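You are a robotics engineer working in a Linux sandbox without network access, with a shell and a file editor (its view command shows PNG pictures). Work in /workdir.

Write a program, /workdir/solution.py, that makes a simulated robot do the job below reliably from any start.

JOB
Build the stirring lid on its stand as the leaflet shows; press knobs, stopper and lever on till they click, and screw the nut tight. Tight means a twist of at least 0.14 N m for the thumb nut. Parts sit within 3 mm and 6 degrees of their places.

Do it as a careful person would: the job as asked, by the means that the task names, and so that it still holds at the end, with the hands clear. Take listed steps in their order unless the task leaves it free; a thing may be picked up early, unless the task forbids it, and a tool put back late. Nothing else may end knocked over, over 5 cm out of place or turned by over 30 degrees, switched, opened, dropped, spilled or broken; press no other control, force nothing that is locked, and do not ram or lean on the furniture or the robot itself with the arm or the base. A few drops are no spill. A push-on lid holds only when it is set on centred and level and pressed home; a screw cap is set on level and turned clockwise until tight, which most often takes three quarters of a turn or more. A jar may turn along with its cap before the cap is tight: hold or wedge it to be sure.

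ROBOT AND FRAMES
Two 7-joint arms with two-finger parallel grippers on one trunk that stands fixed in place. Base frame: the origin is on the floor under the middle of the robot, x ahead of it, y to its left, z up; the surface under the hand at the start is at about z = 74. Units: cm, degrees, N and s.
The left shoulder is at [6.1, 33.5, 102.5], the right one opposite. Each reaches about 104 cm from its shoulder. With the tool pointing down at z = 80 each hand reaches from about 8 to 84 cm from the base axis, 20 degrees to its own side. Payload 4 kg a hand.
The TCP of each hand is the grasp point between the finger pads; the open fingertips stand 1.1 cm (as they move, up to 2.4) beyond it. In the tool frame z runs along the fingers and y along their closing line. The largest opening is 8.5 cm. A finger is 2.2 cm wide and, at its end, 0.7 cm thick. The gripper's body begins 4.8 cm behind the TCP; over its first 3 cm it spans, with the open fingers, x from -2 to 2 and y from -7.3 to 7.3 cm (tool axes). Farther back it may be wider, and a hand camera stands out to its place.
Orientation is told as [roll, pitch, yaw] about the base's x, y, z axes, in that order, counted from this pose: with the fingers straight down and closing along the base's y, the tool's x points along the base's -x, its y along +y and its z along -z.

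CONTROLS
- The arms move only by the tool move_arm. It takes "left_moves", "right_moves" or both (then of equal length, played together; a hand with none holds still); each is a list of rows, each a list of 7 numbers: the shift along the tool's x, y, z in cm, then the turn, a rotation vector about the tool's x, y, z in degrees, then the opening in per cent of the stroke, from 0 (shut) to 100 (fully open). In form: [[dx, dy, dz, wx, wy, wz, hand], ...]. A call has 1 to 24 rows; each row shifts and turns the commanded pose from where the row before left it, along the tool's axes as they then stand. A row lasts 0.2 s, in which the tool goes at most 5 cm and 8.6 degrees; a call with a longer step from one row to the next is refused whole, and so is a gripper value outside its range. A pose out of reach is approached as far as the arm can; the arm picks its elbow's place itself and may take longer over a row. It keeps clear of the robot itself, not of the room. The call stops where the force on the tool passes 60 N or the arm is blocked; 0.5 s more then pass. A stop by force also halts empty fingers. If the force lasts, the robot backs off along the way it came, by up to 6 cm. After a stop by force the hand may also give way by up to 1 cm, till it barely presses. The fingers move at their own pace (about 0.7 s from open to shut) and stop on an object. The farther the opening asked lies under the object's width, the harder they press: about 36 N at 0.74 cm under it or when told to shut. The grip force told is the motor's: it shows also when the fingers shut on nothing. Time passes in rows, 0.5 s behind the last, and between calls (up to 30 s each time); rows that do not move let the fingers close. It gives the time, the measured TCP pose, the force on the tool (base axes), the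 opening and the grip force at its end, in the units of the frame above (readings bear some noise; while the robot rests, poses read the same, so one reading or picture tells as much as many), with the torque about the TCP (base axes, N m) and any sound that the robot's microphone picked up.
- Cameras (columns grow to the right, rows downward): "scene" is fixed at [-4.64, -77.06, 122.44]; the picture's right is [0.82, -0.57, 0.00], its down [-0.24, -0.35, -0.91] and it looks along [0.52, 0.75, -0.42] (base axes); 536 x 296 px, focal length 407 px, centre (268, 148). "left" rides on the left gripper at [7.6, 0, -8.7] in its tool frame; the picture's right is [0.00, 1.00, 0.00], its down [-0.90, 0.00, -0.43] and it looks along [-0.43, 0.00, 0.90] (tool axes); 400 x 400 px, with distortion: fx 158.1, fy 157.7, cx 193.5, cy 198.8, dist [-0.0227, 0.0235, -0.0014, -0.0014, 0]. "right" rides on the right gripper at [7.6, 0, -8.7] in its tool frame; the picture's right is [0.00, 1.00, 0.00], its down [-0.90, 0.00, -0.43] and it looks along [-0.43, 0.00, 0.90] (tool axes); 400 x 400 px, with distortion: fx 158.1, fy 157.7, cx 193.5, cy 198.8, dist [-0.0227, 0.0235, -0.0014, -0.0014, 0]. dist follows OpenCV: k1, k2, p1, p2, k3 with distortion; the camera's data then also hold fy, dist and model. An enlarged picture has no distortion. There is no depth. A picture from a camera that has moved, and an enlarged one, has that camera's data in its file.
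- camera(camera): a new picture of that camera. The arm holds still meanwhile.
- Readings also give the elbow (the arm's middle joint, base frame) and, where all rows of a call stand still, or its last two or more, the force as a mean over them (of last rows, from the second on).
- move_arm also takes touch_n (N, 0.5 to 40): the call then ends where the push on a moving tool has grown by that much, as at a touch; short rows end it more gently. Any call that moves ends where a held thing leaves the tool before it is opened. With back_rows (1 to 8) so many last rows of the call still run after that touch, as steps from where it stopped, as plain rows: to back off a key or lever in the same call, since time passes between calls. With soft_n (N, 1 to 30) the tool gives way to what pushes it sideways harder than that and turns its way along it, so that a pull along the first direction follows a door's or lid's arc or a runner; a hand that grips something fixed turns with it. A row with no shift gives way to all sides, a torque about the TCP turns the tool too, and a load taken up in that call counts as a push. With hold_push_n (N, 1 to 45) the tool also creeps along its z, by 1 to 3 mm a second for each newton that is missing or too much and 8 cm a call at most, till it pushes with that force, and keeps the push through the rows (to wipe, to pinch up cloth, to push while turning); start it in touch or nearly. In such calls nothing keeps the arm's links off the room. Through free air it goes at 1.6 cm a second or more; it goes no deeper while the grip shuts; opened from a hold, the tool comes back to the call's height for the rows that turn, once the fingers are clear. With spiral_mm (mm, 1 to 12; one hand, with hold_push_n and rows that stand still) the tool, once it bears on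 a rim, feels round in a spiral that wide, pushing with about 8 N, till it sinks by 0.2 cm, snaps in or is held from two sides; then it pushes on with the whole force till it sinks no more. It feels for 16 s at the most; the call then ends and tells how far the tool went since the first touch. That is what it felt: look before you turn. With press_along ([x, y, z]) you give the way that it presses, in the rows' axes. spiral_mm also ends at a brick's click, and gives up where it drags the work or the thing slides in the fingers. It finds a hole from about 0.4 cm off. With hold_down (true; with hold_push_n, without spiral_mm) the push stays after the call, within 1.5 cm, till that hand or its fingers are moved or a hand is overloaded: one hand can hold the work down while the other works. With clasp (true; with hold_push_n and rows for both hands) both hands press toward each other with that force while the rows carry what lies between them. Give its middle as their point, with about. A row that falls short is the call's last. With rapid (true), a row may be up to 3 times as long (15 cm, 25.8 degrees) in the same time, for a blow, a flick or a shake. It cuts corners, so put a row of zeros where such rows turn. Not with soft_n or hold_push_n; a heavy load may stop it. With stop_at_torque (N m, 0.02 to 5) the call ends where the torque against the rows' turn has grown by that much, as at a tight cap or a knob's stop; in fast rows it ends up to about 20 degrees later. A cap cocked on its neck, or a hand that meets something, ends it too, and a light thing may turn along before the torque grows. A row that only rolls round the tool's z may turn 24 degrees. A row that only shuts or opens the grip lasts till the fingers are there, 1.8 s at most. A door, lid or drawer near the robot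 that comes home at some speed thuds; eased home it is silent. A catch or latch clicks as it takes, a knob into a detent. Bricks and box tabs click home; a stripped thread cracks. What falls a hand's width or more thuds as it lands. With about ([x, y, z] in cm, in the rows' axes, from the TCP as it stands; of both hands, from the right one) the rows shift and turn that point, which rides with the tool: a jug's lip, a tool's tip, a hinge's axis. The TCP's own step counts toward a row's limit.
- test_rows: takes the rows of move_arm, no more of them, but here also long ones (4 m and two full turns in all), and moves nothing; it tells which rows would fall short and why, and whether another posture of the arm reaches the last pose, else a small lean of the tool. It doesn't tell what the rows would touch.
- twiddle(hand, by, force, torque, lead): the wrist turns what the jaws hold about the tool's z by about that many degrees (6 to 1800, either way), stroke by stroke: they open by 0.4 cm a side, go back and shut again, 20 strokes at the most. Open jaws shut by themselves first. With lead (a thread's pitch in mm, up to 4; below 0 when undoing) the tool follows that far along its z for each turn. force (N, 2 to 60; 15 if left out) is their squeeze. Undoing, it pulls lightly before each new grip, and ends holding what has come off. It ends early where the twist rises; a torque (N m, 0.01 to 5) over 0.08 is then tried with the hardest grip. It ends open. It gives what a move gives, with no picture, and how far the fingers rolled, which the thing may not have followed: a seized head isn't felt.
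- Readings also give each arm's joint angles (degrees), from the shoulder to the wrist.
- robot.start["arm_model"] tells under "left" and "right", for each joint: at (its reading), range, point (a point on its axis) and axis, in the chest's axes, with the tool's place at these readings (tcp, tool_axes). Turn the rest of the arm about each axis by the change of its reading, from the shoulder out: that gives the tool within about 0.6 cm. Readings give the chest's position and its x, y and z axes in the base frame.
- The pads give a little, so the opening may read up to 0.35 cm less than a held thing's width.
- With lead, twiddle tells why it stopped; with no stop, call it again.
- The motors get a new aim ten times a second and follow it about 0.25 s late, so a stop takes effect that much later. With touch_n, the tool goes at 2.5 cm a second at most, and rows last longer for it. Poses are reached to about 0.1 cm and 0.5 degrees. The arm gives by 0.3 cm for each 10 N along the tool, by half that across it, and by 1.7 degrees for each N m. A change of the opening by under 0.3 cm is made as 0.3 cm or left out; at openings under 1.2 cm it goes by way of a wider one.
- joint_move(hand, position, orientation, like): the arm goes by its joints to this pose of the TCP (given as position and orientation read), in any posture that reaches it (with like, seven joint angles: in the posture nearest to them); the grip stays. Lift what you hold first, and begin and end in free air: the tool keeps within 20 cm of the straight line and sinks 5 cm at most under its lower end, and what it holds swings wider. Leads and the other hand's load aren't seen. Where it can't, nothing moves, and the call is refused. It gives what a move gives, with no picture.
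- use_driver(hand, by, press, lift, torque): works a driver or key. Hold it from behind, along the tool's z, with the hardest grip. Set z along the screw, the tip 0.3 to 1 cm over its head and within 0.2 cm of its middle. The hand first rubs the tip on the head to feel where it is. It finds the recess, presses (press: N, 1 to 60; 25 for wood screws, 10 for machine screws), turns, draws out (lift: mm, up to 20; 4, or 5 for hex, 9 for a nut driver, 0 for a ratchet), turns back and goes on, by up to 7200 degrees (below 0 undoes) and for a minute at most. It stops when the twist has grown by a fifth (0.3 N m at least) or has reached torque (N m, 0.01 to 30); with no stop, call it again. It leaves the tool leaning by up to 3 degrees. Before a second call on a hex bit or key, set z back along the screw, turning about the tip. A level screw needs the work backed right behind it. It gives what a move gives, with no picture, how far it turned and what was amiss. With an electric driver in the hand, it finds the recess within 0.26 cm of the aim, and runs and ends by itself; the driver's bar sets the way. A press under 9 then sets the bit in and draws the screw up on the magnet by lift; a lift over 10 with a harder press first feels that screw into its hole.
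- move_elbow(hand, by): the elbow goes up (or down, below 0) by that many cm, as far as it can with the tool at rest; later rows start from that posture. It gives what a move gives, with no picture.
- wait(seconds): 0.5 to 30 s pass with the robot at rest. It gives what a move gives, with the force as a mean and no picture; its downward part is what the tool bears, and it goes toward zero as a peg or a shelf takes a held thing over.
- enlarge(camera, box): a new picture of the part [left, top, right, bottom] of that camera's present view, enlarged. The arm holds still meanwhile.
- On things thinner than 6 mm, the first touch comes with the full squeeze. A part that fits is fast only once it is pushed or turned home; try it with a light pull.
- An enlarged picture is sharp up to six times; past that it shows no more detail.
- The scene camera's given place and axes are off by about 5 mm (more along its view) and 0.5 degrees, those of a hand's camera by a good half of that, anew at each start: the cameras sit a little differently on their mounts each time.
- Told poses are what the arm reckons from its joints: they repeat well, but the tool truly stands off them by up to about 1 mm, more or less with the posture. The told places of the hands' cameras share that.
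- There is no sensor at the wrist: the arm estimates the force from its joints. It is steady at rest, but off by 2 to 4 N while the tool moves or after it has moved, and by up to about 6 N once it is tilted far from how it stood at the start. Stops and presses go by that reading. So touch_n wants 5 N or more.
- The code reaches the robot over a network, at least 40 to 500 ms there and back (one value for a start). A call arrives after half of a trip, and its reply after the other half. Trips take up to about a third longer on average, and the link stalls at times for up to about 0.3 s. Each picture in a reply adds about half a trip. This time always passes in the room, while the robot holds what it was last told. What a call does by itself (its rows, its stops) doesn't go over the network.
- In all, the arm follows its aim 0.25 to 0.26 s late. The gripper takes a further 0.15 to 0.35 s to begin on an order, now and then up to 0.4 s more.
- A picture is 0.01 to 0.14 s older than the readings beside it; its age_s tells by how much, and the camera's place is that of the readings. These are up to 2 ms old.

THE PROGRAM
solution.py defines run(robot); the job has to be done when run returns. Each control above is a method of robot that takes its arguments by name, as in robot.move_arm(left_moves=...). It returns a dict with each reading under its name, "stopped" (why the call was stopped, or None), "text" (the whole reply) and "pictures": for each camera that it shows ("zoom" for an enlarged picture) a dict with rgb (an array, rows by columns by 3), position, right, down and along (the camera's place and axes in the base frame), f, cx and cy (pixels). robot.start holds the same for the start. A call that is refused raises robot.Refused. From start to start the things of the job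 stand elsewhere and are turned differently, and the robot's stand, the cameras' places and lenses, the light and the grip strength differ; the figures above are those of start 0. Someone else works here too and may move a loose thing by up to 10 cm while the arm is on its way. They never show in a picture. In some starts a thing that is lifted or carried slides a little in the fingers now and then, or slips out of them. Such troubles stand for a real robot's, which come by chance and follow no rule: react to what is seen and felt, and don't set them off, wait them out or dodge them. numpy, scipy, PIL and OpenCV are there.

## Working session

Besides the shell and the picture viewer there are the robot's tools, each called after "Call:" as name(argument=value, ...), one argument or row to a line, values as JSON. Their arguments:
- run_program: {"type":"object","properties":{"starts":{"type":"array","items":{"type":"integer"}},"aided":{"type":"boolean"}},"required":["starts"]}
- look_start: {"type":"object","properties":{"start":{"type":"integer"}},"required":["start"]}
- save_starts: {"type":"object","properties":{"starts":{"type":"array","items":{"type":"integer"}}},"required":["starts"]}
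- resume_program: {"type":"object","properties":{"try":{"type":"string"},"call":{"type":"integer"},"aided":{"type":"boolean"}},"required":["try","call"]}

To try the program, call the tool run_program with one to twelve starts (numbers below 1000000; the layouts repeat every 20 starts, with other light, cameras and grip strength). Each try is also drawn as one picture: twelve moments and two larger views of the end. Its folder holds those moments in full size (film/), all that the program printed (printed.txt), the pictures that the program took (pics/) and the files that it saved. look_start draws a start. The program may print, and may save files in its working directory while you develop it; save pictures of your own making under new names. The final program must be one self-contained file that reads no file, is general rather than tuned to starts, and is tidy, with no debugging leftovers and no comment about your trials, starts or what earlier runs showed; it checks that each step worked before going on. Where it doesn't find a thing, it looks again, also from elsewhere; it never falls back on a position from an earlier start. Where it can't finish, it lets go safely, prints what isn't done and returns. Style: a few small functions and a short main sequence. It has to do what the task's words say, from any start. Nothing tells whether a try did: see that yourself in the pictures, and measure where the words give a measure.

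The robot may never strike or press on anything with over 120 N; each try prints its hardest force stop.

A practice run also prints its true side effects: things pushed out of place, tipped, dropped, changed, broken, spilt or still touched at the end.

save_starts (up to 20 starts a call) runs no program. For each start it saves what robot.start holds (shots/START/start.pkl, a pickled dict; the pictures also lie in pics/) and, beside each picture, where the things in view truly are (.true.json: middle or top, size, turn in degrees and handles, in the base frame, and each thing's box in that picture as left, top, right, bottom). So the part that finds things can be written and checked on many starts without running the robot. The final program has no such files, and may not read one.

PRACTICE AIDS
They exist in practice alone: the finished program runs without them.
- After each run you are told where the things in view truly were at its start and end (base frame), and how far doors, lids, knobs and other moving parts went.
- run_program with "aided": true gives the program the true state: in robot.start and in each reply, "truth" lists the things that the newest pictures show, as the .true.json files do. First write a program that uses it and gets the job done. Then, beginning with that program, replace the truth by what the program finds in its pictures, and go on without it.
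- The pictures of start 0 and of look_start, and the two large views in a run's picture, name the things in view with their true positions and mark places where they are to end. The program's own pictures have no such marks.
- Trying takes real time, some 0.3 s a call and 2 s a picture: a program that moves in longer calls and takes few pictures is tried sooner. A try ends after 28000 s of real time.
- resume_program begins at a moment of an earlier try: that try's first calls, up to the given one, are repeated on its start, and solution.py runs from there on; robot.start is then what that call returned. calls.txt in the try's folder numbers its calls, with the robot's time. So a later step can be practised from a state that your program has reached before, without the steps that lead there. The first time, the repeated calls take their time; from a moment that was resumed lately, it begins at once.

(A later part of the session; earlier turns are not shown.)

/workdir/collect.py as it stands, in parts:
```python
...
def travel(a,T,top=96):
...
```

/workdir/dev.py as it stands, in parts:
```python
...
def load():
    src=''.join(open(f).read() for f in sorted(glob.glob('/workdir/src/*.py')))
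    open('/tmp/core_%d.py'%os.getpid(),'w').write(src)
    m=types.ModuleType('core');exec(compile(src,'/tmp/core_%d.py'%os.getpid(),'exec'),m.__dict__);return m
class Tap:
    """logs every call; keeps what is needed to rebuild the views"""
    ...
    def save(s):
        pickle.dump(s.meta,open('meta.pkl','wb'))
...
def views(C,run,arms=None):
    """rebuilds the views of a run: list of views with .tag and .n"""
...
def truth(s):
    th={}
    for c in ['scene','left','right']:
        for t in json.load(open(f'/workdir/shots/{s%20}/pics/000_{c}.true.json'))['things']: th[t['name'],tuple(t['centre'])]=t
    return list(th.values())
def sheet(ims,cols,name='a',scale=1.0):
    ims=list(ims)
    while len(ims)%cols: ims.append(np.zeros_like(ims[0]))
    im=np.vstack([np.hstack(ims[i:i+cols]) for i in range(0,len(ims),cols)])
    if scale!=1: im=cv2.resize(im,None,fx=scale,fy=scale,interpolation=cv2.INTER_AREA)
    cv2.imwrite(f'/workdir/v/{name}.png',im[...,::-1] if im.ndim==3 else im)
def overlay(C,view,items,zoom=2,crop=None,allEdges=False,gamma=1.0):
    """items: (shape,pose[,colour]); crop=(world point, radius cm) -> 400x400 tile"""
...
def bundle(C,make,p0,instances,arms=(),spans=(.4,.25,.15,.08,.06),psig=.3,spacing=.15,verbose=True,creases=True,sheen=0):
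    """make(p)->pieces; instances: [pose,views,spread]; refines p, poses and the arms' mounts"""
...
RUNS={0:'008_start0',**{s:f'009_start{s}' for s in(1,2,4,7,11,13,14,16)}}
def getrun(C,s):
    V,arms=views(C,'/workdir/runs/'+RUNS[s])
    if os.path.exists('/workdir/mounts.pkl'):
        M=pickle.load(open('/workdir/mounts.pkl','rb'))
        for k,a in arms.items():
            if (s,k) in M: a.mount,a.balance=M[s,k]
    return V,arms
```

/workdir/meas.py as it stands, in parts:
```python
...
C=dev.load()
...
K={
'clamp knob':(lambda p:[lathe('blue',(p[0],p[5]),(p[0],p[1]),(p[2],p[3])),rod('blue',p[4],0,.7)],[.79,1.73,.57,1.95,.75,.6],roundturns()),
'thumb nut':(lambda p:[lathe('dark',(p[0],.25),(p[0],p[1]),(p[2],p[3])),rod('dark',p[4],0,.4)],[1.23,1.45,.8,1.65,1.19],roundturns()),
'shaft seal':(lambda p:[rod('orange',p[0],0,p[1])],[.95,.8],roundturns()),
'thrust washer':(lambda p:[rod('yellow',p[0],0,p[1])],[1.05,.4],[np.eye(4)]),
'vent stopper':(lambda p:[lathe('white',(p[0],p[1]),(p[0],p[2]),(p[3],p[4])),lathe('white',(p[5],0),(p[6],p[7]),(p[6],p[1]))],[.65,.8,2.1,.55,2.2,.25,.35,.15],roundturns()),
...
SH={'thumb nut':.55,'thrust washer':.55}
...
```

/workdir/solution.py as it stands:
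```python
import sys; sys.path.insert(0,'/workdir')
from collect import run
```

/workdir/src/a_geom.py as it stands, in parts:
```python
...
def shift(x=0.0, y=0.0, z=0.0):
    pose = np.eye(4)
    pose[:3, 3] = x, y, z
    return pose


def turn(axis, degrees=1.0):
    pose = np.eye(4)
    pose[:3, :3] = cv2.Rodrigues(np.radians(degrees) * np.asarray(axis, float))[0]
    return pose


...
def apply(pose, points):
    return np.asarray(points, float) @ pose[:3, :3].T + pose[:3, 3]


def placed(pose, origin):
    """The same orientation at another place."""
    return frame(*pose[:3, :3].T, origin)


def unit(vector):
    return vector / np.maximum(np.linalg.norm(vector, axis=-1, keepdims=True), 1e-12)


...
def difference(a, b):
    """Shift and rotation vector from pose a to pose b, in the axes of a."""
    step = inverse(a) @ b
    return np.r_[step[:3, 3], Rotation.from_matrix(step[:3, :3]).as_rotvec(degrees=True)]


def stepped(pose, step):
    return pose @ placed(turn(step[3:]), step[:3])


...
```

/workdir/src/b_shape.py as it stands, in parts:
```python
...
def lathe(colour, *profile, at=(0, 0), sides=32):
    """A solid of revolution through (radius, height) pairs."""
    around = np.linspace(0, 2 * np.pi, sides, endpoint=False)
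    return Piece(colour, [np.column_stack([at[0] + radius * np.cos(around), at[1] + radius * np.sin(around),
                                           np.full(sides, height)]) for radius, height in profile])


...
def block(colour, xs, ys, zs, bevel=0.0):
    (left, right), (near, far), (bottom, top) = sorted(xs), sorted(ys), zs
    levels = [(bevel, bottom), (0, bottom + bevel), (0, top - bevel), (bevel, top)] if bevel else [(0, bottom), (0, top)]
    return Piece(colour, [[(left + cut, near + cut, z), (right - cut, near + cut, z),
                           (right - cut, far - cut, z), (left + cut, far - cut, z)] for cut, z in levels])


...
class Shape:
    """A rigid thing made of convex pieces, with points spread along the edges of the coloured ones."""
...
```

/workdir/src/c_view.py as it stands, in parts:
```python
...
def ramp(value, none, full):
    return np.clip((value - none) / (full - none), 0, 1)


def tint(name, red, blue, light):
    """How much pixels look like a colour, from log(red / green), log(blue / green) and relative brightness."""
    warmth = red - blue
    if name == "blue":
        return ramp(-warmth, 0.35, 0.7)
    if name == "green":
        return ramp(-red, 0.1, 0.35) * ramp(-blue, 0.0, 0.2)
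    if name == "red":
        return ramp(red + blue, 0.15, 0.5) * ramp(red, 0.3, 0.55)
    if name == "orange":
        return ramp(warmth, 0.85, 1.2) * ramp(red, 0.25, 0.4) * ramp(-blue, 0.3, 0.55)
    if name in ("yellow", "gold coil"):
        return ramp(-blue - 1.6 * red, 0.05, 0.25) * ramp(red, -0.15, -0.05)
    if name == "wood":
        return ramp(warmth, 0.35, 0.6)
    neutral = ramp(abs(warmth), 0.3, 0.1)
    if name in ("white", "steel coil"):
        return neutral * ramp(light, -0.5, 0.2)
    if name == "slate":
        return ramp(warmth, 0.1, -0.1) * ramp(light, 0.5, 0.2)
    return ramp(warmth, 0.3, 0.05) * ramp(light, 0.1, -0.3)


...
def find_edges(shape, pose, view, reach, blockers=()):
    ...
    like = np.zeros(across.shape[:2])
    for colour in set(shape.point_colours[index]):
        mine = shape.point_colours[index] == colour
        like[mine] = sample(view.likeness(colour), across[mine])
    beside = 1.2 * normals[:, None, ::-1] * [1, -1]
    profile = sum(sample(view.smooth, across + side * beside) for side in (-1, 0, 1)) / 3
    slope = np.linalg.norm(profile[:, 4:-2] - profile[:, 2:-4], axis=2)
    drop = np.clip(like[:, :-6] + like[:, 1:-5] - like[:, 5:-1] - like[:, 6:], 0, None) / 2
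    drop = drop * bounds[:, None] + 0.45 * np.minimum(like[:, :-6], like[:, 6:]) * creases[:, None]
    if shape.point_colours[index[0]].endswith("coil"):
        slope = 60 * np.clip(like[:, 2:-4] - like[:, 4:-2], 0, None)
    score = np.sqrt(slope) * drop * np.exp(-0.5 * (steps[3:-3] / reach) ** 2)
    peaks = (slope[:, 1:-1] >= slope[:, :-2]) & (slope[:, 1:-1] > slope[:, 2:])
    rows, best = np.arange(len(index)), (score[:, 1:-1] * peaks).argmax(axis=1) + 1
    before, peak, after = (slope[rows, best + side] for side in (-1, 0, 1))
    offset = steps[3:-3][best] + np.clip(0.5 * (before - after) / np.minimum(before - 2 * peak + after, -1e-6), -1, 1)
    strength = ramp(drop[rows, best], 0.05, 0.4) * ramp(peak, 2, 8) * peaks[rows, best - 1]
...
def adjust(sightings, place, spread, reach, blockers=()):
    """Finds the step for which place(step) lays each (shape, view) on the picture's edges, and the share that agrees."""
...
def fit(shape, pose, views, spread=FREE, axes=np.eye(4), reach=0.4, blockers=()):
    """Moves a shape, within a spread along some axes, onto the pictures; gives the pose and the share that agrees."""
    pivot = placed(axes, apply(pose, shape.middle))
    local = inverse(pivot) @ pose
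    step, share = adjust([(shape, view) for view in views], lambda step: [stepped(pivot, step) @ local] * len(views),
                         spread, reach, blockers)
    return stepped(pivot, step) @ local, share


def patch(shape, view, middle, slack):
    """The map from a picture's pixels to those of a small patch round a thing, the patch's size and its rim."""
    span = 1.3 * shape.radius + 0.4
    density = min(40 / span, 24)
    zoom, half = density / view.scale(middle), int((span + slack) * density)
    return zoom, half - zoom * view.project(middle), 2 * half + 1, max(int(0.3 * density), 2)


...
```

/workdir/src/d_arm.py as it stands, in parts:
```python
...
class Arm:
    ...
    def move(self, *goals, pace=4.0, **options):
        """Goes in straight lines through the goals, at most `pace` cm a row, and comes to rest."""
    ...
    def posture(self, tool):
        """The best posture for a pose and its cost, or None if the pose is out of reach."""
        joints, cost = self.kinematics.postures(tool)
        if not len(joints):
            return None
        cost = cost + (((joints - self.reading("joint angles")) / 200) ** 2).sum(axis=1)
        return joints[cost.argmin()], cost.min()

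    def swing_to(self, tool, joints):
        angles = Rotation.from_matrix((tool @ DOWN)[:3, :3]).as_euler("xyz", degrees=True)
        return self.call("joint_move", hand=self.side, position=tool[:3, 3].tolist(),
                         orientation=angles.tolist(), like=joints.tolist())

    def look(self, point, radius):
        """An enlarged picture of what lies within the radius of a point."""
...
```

View /workdir/v/a.png

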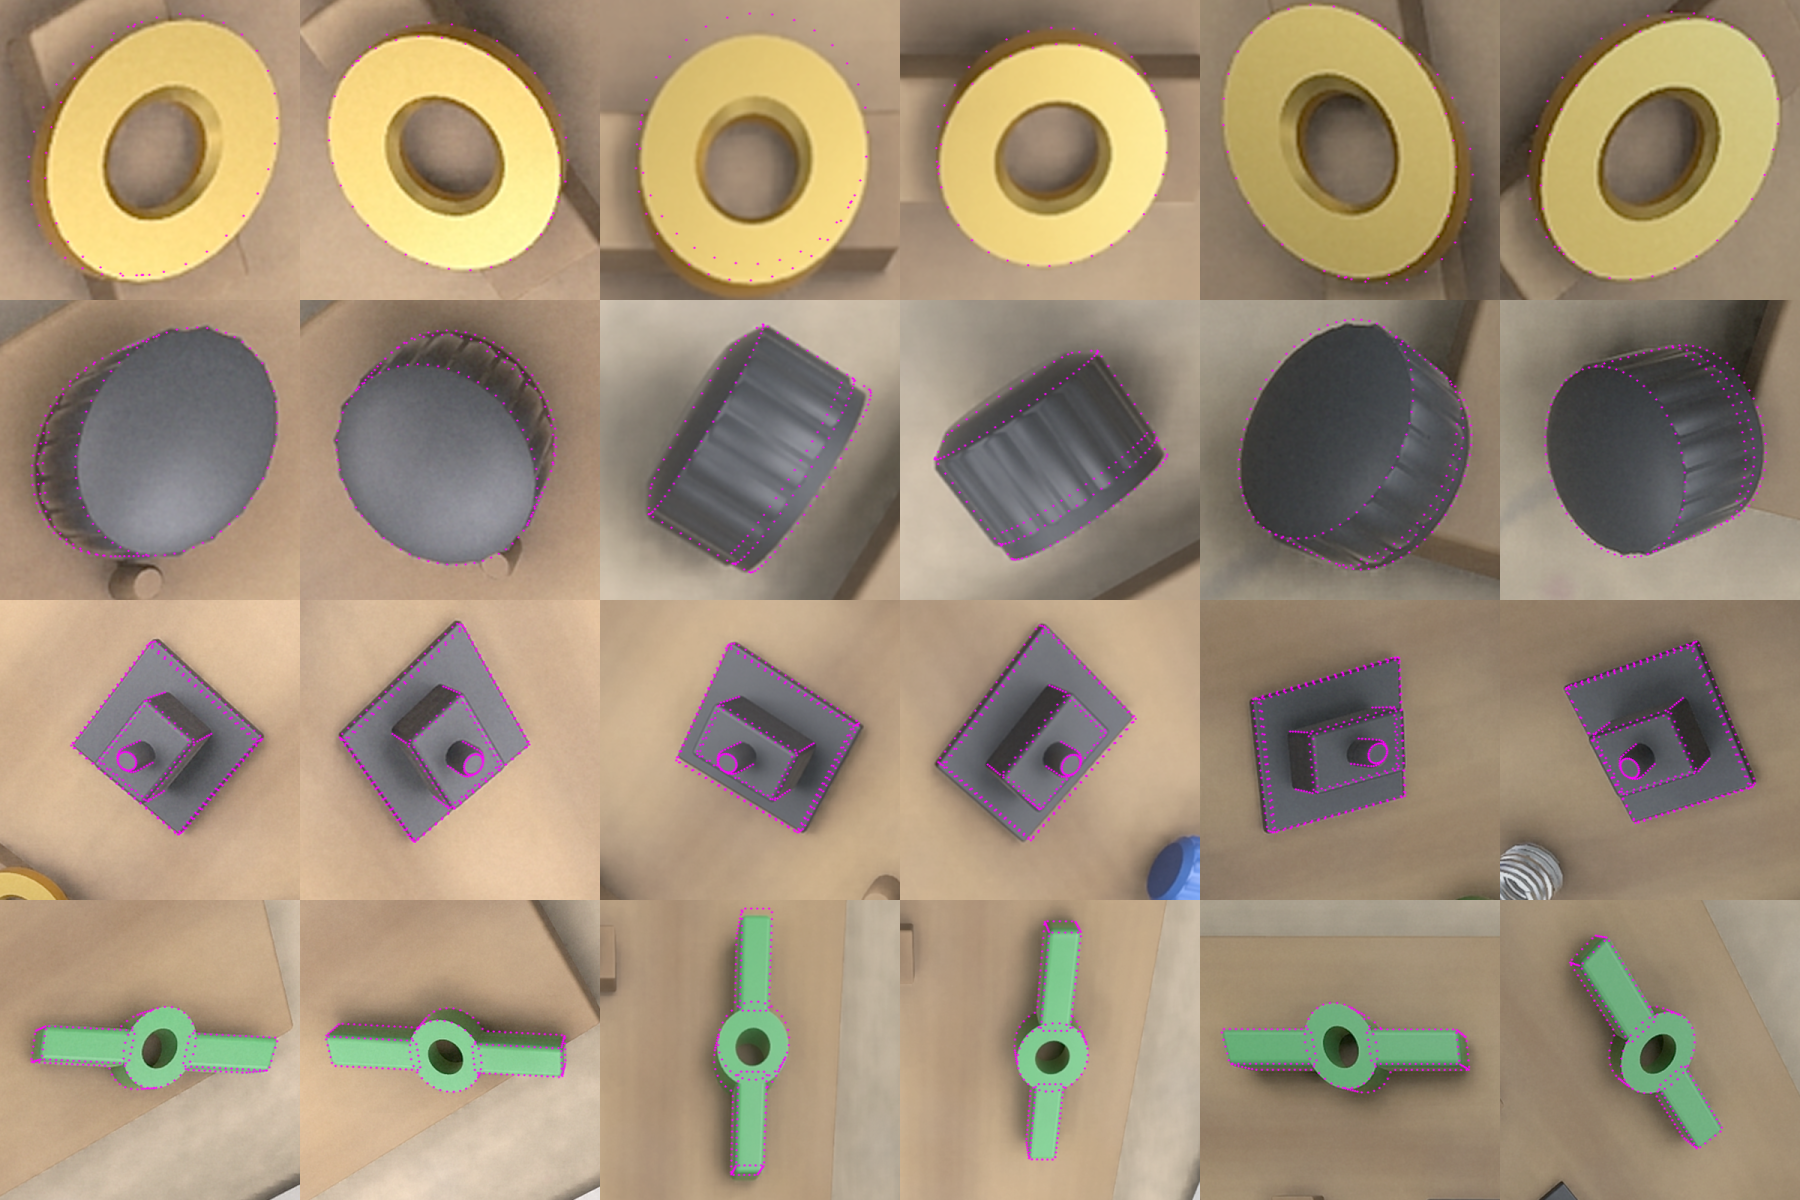

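```bash
cd /workdir && cat > t1.py <<'E'
from meas import *
import re,json,glob
for s in (7,0,11,16):
    V,arms=dev.getrun(C,s);L={int(l.split()[0]):l for l in open('runs/'+dev.RUNS[s]+'/calls.log')}
    M={m['n']:m for m in pickle.load(open('runs/'+dev.RUNS[s]+'/meta.pkl','rb'))}
    for name in('spout shutter','thrust washer','drive bar','thumb lever'):
        make,p,turns=K[name];S=Shape(make(p),sheen=SH.get(name,0));t=[t for t in dev.truth(s) if t['name']==name][0]
        if t['tilt']: continue
        for v in [v for v in V if v.tag==name]:
            T=turn(Z,t['yaw']);T=C.placed(T,np.array(t['centre'])-T[:3,:3]@S.middle);T[2,3]=t['foot_top_z'][0]
            T2,sh=C.fit(S,T,[v],(1,1,.001,.01,.01,15),reach=.3)
            prev=L[v.n-1];pos=np.array(json.loads(re.search(r'-> [\d.]+ (\[.*?\])',prev).group(1)))
            print(s,name[-6:],'%.2f'%sh,(T2-T)[:2,3],'moved',v.tool[:3,3]-pos,np.round(M[v.n]['read']['right_joint angles']).astype(int),prev.split('move')[1][:50] if 0 else '')
E
python3 t1.py
```

```text
7 hutter 0.85 [0.05 0.03] moved [0. 0. 0.] [ 18  22  -4 122   3  36 -69] 
7 hutter 0.90 [0.03 0.05] moved [0. 0. 0.] [ 20  28 -12 108  10  60   7] 
7 washer 1.00 [ 0.01 -0.08] moved [0. 0. 0.] [-10  31 -15 115 -13  35  98] 
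7 washer 1.00 [0.01 0.07] moved [0. 0. 0.] [ 27  34 -10  98  20  60  43] 
7 ve bar 0.61 [ 0.02 -0.05] moved [0. 0. 0.] [-12  36 -12 106 -12  40 101] 
7 ve bar 0.54 [0.02 0.06] moved [0. 0. 0.] [23 37 -8 92 21 61 49] 
7  lever 0.67 [ 0.02 -0.05] moved [0. 0. 0.] [-27  33 -14 108 -12  40 100] 
7  lever 0.72 [ 0.04 -0.03] moved [0. 0. 0.] [  7  29  -2 107   2  43  64] 
0 hutter 0.89 [0.01 0.04] moved [0. 0. 0.] [ 19  24  -4 118   3  38 -70] 
0 hutter 0.83 [0.02 0.04] moved [0. 0. 0.] [ 22  30 -11 104  10  61   7] 
0 washer 1.00 [0.03 0.06] moved [0. 0. 0.] [  4  35 -12  99   9  47 131] 
0 washer 1.00 [-0.03  0.03] moved [0. 0. 0.] [ 32  34  -2  95  20  45 102] 
0 ve bar 0.81 [0.02 0.06] moved [0. 0. 0.] [  2  41 -12  87  10  53 132] 
0 ve bar 0.68 [0.03 0.02] moved [0. 0. 0.] [ 28  40  -2  84  20  50 108] 
0  lever 0.74 [0.02 0.08] moved [0. 0. 0.] [-22  42 -30  90  24  55 136] 
0  lever 0.73 [0.02 0.05] moved [0. 0. 0.] [ -6  42 -29  87  24  56 120] 
11 hutter 0.83 [0.08 0.08] moved [0. 0. 0.] [  7  40  -8  86   6  54 148] 
11 hutter 0.69 [-0.  0.] moved [0. 0. 0.] [ 31  39   0  85  15  46 125] 
11 washer 1.00 [0.09 0.08] moved [0. 0. 0.] [ 26  28   0 111   0  41 -27] 
11 washer 1.00 [0.08 0.06] moved [0. 0. 0.] [ 29  40 -11  84   9  71   2] 
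11 ve bar 0.71 [0.08 0.07] moved [0. 0. 0.] [ 18  32   0 105   0  43 -18] 
11 ve bar 0.41 [0.09 0.03] moved [0. 0. 0.] [ 23  43 -10  80  11  73   9] 
11  lever 0.78 [0.11 0.08] moved [0. 0. 0.] [-21  44 -21  86   1  56 109] 
11  lever 0.75 [0.06 0.07] moved [0. 0. 0.] [  5  40 -13  86  10  54  84] 
16 hutter 0.82 [0.05 0.04] moved [0. 0. 0.] [  31   29    2  109   -2   42 -133] 
16 hutter 0.81 [-0.01  0.06] moved [0. 0. 0.] [ 24  32 -20 102  32  40 117] 
16 washer 1.00 [0.05 0.07] moved [0. 0. 0.] [ 11  35 -20 101  16  47 142] 
16 washer 1.00 [-0.01  0.07] moved [0. 0. 0.] [ 35  35 -11  95  25  42 119] 
16 ve bar 0.59 [0.04 0.09] moved [0. 0. 0.] [  8  39 -17  93  14  50 150] 
16 ve bar 0.56 [-0.03  0.08] moved [0. 0. 0.] [ 31  38  -8  90  21  42 128] 
```

```bash
cd /workdir && python3 - <<'E'
s=open('src/c_view.py').read()
a=s.index('    step, share = adjust([(shape, view) for view in views], lambda');b=s.index('def patch(')
s=s[:a]+'''
    def place(step):
        """The arm's own errors let each picture stand off a little by itself."""
        pose = stepped(pivot, step[:6]) @ local
        return [shift(*view.told[:3, :2] @ own) @ pose for view, own in zip(views, step[6:].reshape(-1, 2))]

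    play = [0.05 if len(views) > 1 else 0.001] * 2 * len(views)
    step, share = adjust([(shape, view) for view in views], place, [*spread, *play], reach, blockers)
    return stepped(pivot, step[:6]) @ local, share


'''+s[b:]
open('src/c_view.py','w').write(s)
import pickle,dev,numpy as np,cv2
d=pickle.load(open('runs/006_start0/parts.pkl','rb'))
k=list(d)[0];print(type(d[k]),d[k].keys() if isinstance(d[k],dict) else '')
dev.sheet([d[k]['rgb'] for k in [('L',0),('L',1),('L',2),('L2',0),('L2',1),('L2',2),('P',0),('P2',0),('P',1),('P2',1),('S',0),('S2',0),('S3',0),('S2',1),('S3',2)]],5,scale=.9)
E
```

```text
<class 'dict'> dict_keys(['position', 'right', 'down', 'along', 'f', 'cx', 'cy', 'age_s', 'rgb'])
```

View /workdir/v/a.png

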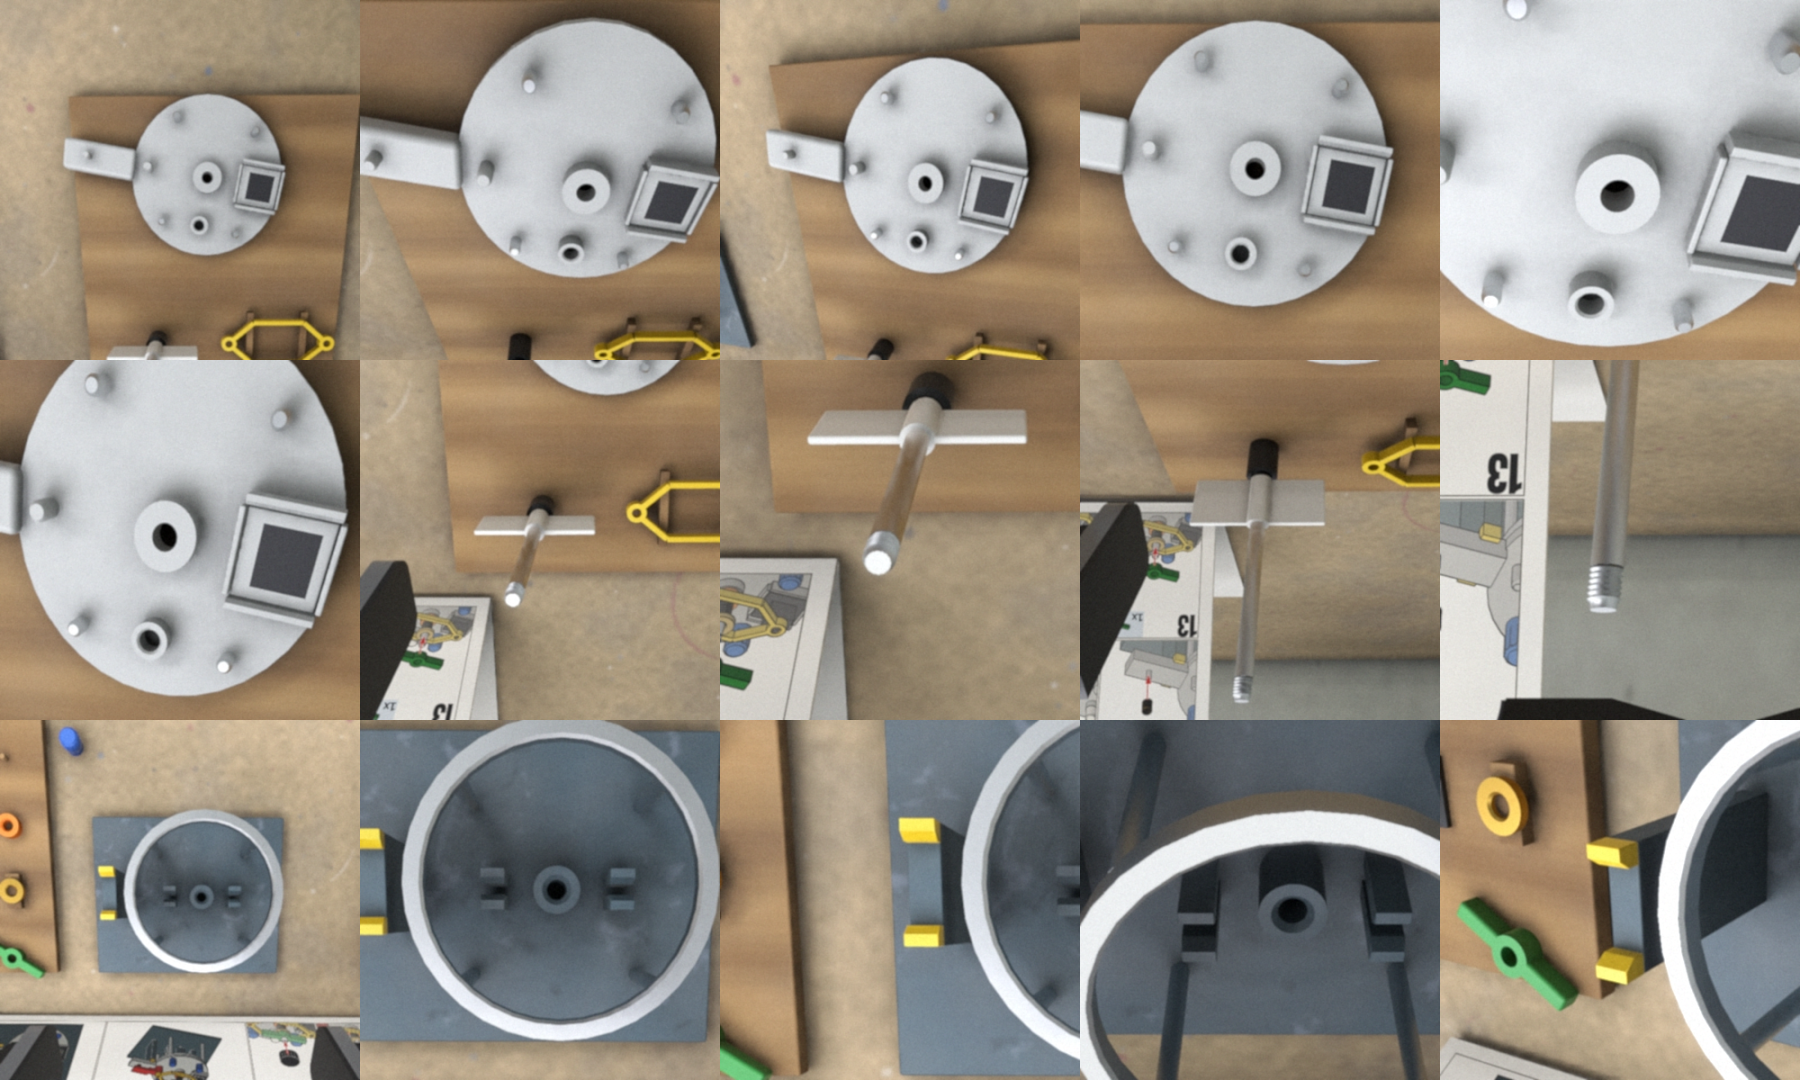

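```bash
cd /workdir && cat > collect2.py <<'E'
import dev,numpy as np
from collect import C,travel
def viewpoint(a,target,d,dist,zmin=84):
    d=C.unit(np.array(d,float));eye=np.array(target)+dist*d;best=None
    for yaw in range(-180,180,15):
        for p in (0,-15,15,-30,30):
            T=C.turn(C.Z,yaw)@C.turn(C.Y,p)@C.DOWN
            s=T[:3,:3].T@-d;fw=np.degrees(np.arctan2(-s[0],s[2]));sw=np.degrees(np.arcsin(s[1]))
            if not(-10<fw<42 and abs(sw)<10): continue
            T=C.placed(T,eye-T[:3,:3]@C.CAMERA[:3,3])
            if T[2,3]<zmin: continue
            r=a.posture(T)
            if r is None: continue
            c=r[1]+abs(p)/30
            if best is None or c<best[0]: best=c,T
    return best and best[1]
def run(robot):
    import os;SEED=int(os.getcwd().split('start')[-1])
    r=dev.Tap(robot);rd=dict(robot.start);L,R=C.Arm(r,'left',rd),C.Arm(r,'right',rd)
    try:
        th={t['name']:t for t in dev.truth(SEED)}
        w=th['thrust washer']['centre'];S=C.shift(w[0]+.5,w[1]+16.72,74)@C.turn(C.Z,-90)
        t=th['pouring lid'];Ld=C.shift(*t['centre'][:2],75.2)@C.turn(C.Z,t['yaw'])@C.shift(-2.65)
        travel(R,C.shift(38,-42,108)@C.DOWN);a=L
        def go(T):
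            n=a.pose;a.move(C.placed(n,[*n[:2,3],max(102,n[2,3])]));o=C.placed(T,[*T[:2,3],102]);j=a.posture(o) or a.posture(T);a.swing_to(o,j[0]);a.move(T)
        for az,el in((180,25),(135,25),(225,30),(90,30),(180,60),(90,65),(270,65),(0,80)):
            d=[np.cos(np.radians(az)),np.sin(np.radians(az)),np.tan(np.radians(el))]
            T=viewpoint(a,C.apply(Ld,[1,0,1.5]),d,25 if el<50 else 19,82)
            if T is None: print('none',az,el);continue
            go(T)
            for p in([-4,0,1.5],[0,0,1.5],[4,0,1.5],[9,0,1.5],[0,3.5,1.5],[0,-3.5,1.5]):
                r.tag=f'lid {az} {el}';a.look(C.apply(Ld,p),5)
        P=np.array(th['stirring paddle']['centre'])
        for az,el in((180,25),(150,30)):
            d=[np.cos(np.radians(az)),np.sin(np.radians(az)),np.tan(np.radians(el))]
            T=viewpoint(a,P,d,24,82)
            if T is None: print('none',az,el);continue
            go(T)
            for z in(-3,5): r.tag='paddle';a.look(P+[0,0,z],5)
        for az,el in((180,25),(205,40),(180,60),(180,85)):
            d=[np.cos(np.radians(az)),np.sin(np.radians(az)),np.tan(np.radians(el))]
            T=viewpoint(a,C.apply(S,[2,0,5]),d,25,86)
            if T is None: print('none',az,el);continue
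            go(T)
            for p in([0,0,3],[6.5,0,7]): r.tag='stand';a.look(C.apply(S,p),5)
    finally: r.save()
E
echo "import sys;sys.path.insert(0,'/workdir')
from collect2 import run" > solution.py
```

```text
(no output)
```

Call:
run_program(
  starts=[7],
  aided=true,
)

```text
start 7: the program ran to its end; ended at 80 s after 71 calls; force stops 0; side effects: none; picture: runs/010_start7/film.png
truly, at the start (base frame, cm): stirring paddle middle [49.4, 23.7, 81.9], turned -96.0 degrees; pouring lid middle [35.2, 26.2, 76.6], turned 100.0 degrees; spout shutter middle [45.8, -18.8, 76.4], turned -169.0 degrees; short spring middle [44.0, -23.9, 75.8], turned -177.0 degrees; link frame middle [50.5, 34.5, 76.3], turned -96.0 degrees; shaft seal middle [39.4, -11.5, 75.6], turned -4.0 degrees; long spring middle [40.0, -21.7, 76.1], turned 99.0 degrees; thrust washer middle [47.4, -12.7, 76.1], turned -90.0 degrees; drive bar middle [52.4, -15.0, 75.7], turned -90.0 degrees; clamp knob middle [53.3, -32.7, 74.7], turned -55.0 degrees; clamp knob middle [47.1, -23.8, 75.9], turned 8.0 degrees; clamp knob middle [37.1, -26.1, 75.9], turned -28.0 degrees; clamp knob middle [42.8, -12.6, 75.9], turned -7.0 degrees; vent stopper middle [47.4, -28.3, 76.3], turned -90.0 degrees; thumb lever middle [52.4, -26.0, 76.7], turned -90.0 degrees; thumb nut middle [30.7, -26.5, 75.2], turned -89.0 degrees
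truly, at the end (base frame, cm): stirring paddle middle [49.4, 23.7, 81.9], turned -96.0 degrees; pouring lid middle [35.2, 26.2, 76.6], turned 100.0 degrees; spout shutter middle [45.8, -18.8, 76.4], turned -169.0 degrees; short spring middle [44.0, -23.9, 75.8], turned -177.0 degrees; link frame middle [50.5, 34.5, 76.3], turned -96.0 degrees; shaft seal middle [39.4, -11.5, 75.6], turned -4.0 degrees; long spring middle [40.0, -21.7, 76.1], turned 99.0 degrees; thrust washer middle [47.4, -12.7, 76.1], turned -90.0 degrees; drive bar middle [52.4, -15.0, 75.7], turned -90.0 degrees; clamp knob middle [53.3, -32.7, 74.7], turned -55.0 degrees; clamp knob middle [47.1, -23.8, 75.9], turned 8.0 degrees; clamp knob middle [37.1, -26.1, 75.9], turned -28.0 degrees; clamp knob middle [42.8, -12.6, 75.9], turned -7.0 degrees; vent stopper middle [47.4, -28.3, 76.3], turned -90.0 degrees; thumb lever middle [52.4, -26.0, 76.7], turned -90.0 degrees; thumb nut middle [30.7, -26.5, 75.2], turned -89.0 degrees
none 180 25
none 135 25
none 180 25
none 150 30
none 180 25
```

```bash
cd /workdir && cat > lidm.py <<'E'
from meas import *
def lid(p):
    R,zb,zt,hx0,hx1,hw,hz0,hz1,br,bz,vy,vr,vz,k,kr,kz,px,pr,pz,sx,sr,sz,qx,qa,qb,qz=p
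    pin=lambda r,z0,z1,at:lathe('white',(r,z0),(r,z1-.12),(r-.07,z1),at=at,sides=16)
    return [rod('white',R,zb,zt,sides=48),block('white',(hx0,hx1),(-hw,hw),(hz0,hz1),.1),rod('white',br,zb,bz),rod('white',vr,zb,vz,at=(0,vy)),
      *[pin(kr,zb,kz,(a*k,b*k)) for a in(-1,1) for b in(-1,1)],pin(pr,zb,pz,(px,0)),pin(sr,hz0+.1,sz,(sx,0)),block('white',(qx-qa,qx+qa),(-qb,qb),(zb,qz))]
P0=[5.9,.5,.9,5.7,11.2,1.1,.6,1.8,1.1,1.7,3.7,.7,1.6,3,.25,1.9,4.5,.3,2.0,9,.22,2.8,-4.2,1.8,1.7,1.7]
def get():
    V,arms=dev.views(C,'runs/010_start7');arms['left'].mount,arms['left'].balance=pickle.load(open('mounts.pkl','rb'))[7,'left'];return V
if __name__=='__main__':
    V=get();print([(i,v.tag) for i,v in enumerate(V)][::3])
    T=shift(35.2,26.2,75.2)@turn(Z,100)@shift(-2.65)
    S=Shape(lid(P0))
    dev.sheet([dev.overlay(C,V[i],[(S,T)],2,allEdges=True) for i in(0,1,2,3,6,7,8,9,30,31,32,33)],4,scale=.55)
E
python3 lidm.py
```

```text
[(0, 'lid 225 30'), (3, 'lid 225 30'), (6, 'lid 90 30'), (9, 'lid 90 30'), (12, 'lid 180 60'), (15, 'lid 180 60'), (18, 'lid 90 65'), (21, 'lid 90 65'), (24, 'lid 270 65'), (27, 'lid 270 65'), (30, 'lid 0 80'), (33, 'lid 0 80'), (36, 'stand'), (39, 'stand')]
```

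View /workdir/v/a.png

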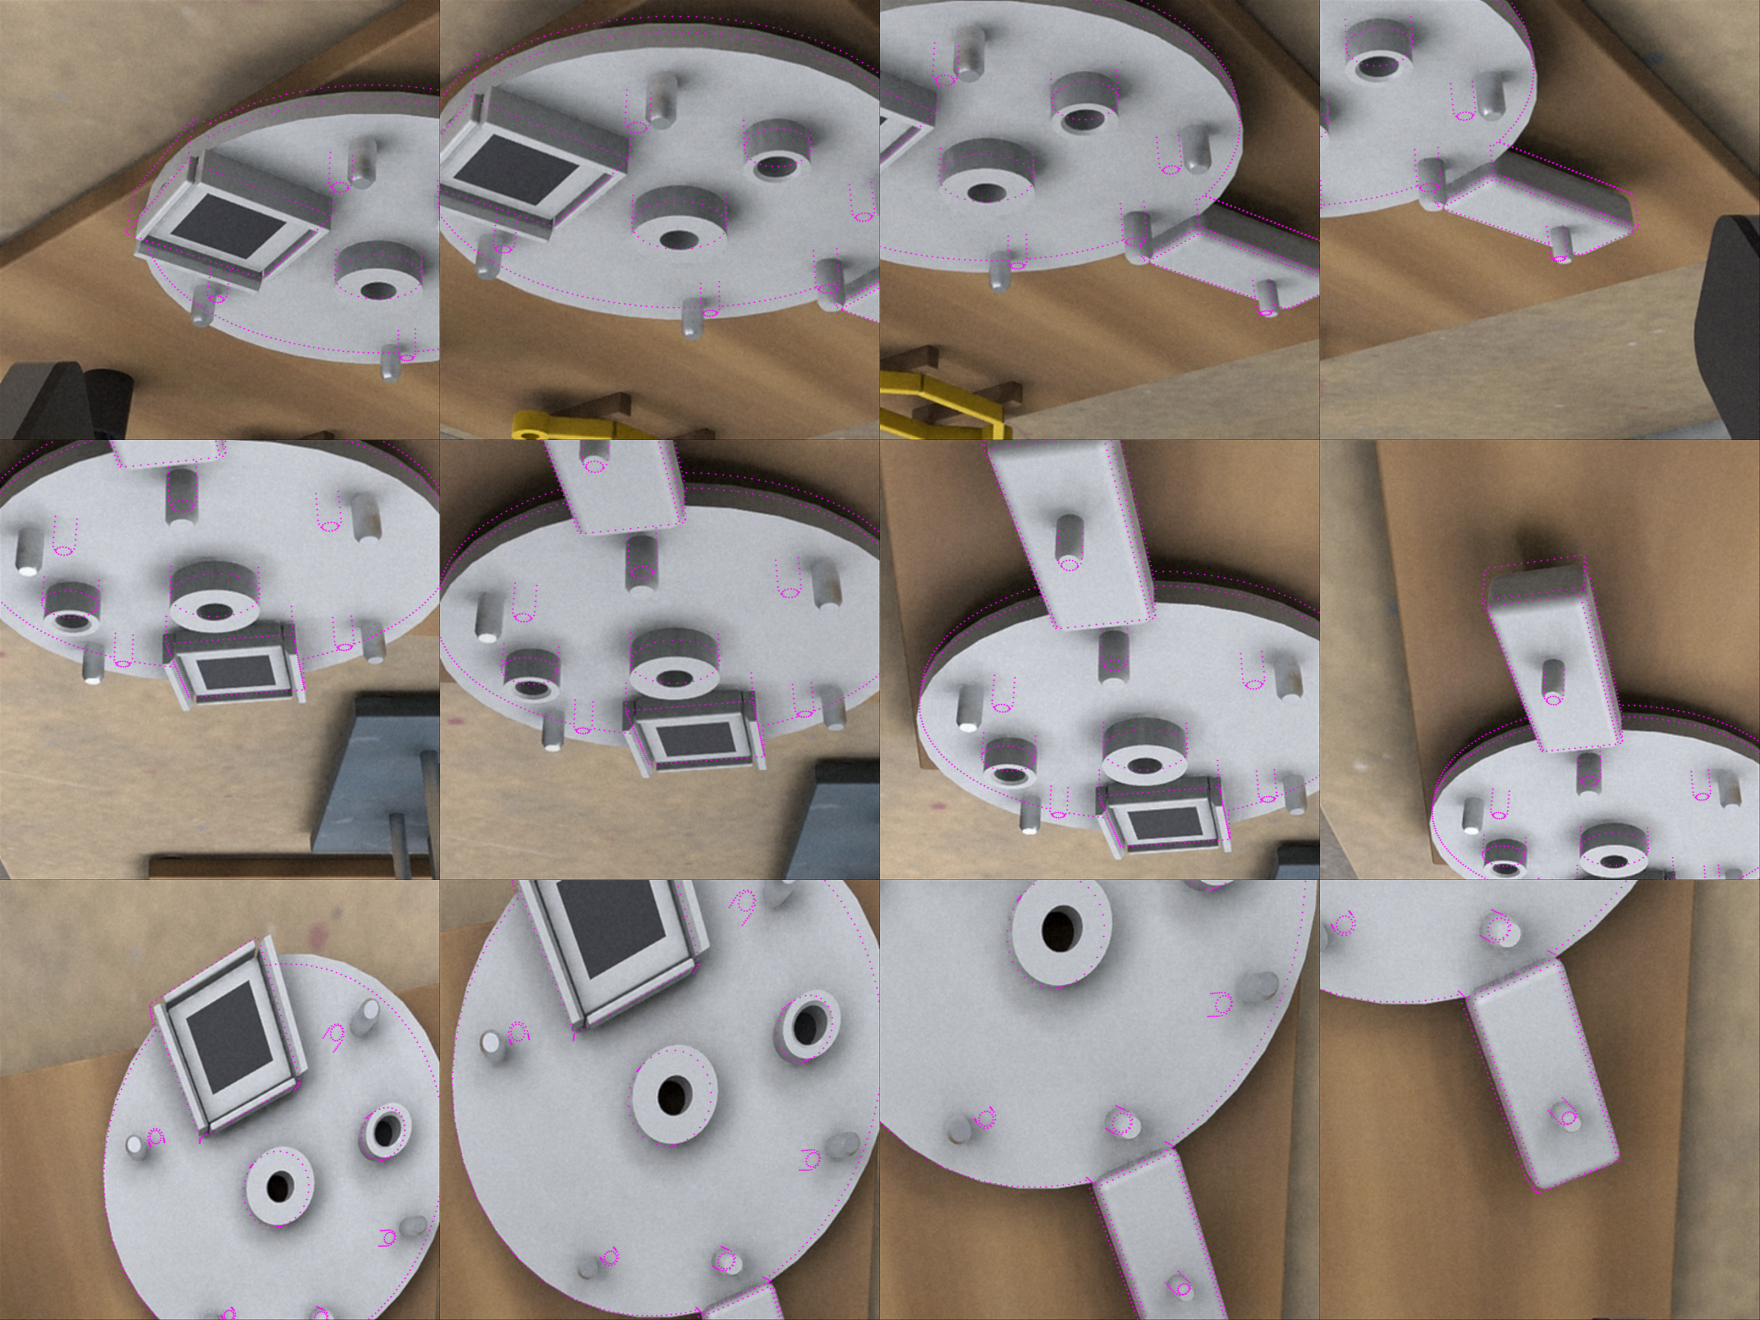

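```bash
cd /workdir && python3 - <<'E'
s=open('src/c_view.py').read()
s=s.replace('0.45 * np.minimum(like[:, :-6], like[:, 6:]) * creases','0.45 * np.sqrt(like[:, :-6] * like[:, 6:]) * creases')
s=s.replace('return neutral * ramp(light, -0.5, 0.2)','return neutral * ramp(light, -1.0, 0.1)')
open('src/c_view.py','w').write(s)
E
cat > lidm.py <<'E'
from meas import *
names='R,zb,zt,hx0,hx1,hw,hz0,hz1,br,bz,vy,vr,vz,kx,ky,kr,kz,px,pr,pz,sx,sr,sz,qx,qa,qb,qz,qf,qt,dx,dy'.split(',')
def lid(p):
    R,zb,zt,hx0,hx1,hw,hz0,hz1,br,bz,vy,vr,vz,kx,ky,kr,kz,px,pr,pz,sx,sr,sz,qx,qa,qb,qz,qf,qt,dx,dy=p
    pin=lambda r,z0,z1,at:lathe('white',(r,z0),(r,z1-.12),(r-.08,z1),at=at,sides=16)
    return [rod('white',R,zb,zt,sides=48),block('white',(hx0,hx1),(-hw,hw),(hz0,hz1),.1),rod('white',br,zb,bz),rod('white',vr,zb,vz,at=(0,vy)),
      *[pin(kr,zb,kz,(a*kx,b*ky)) for a in(-1,1) for b in(-1,1)],pin(pr,zb,pz,(px,0)),pin(sr,hz0+.1,sz,(sx,0)),block('white',(qx-qa,qx+qa),(-qb+.1,qb-.1),(zb,qf)),
      *[block('white',(qx-qa,qx+qa),(k*qb,k*(qb-qt)),(zb,qz)) for k in(-1,1)],*[block('white',(qx+k*qa,qx+k*(qa-qt)),(-qb+.3,qb-.3),(zb,qz)) for k in(-1,1)],block('dark',(qx-dx,qx+dx),(-dy,dy),(qf-.1,qf+.05))]
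P0=[5.9,.7,1.2,5.7,11.2,1.1,.8,1.8,1.1,2.0,3.7,.7,1.9,3.05,3.7,.3,2.35,4.5,.35,2.4,9,.25,2.8,-4.2,1.8,1.7,2.1,1.7,.2,1,.9]
def get():
    V,arms=dev.views(C,'runs/010_start7');arms['left'].mount,arms['left'].balance=pickle.load(open('mounts.pkl','rb'))[7,'left'];return V
if __name__=='__main__':
    V=get()
    T=shift(35.2,26.2,75.2)@turn(Z,100)@shift(-2.65)
    I=[[T,V[6*k:6*k+6],(.1,.1,.001,.01,.01,1)] for k in range(6)]
    p=dev.bundle(C,lid,P0,I,spans=(.25,.2,.15,.1,.08,.06),spacing=.2);print(dict(zip(names,np.round(p,2).tolist())))
    print([C.difference(T,i[0])[[0,1,5]] for i in I])
    S=Shape(lid(p))
    dev.sheet([dev.overlay(C,V[i],[(S,I[i//6][0])],2,allEdges=True) for i in(0,2,6,8,12,20,30,32)],4,scale=.55)
E
python3 lidm.py
```

```text
inliers 0.94 rms 0.73 p [5.908, 0.696, 1.296, 5.733, 11.186, 1.086, 0.765, 1.83, 1.107, 2.096, 3.604, 0.705, 2.105, 3.005, 3.806, 0.289, 2.298, 4.603, 0.339, 2.499, 9.21, 0.26, 2.793, -4.189, 1.632, 1.656, 2.088, 1.88, 0.044, 0.851, 0.85]
{'R': 5.91, 'zb': 0.7, 'zt': 1.3, 'hx0': 5.73, 'hx1': 11.19, 'hw': 1.09, 'hz0': 0.77, 'hz1': 1.83, 'br': 1.11, 'bz': 2.1, 'vy': 3.6, 'vr': 0.7, 'vz': 2.1, 'kx': 3.01, 'ky': 3.81, 'kr': 0.29, 'kz': 2.3, 'px': 4.6, 'pr': 0.34, 'pz': 2.5, 'sx': 9.21, 'sr': 0.26, 'sz': 2.79, 'qx': -4.19, 'qa': 1.63, 'qb': 1.66, 'qz': 2.09, 'qf': 1.88, 'qt': 0.04, 'dx': 0.85, 'dy': 0.85}
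[array([ 0.  ,  0.02, -0.27]), array([-0.09,  0.03, -0.32]), array([-0.03,  0.02, -0.22]), array([-0.  ,  0.06, -0.3 ]), array([ 0.01,  0.06, -0.23]), array([-0.01,  0.08, -0.27])]
```

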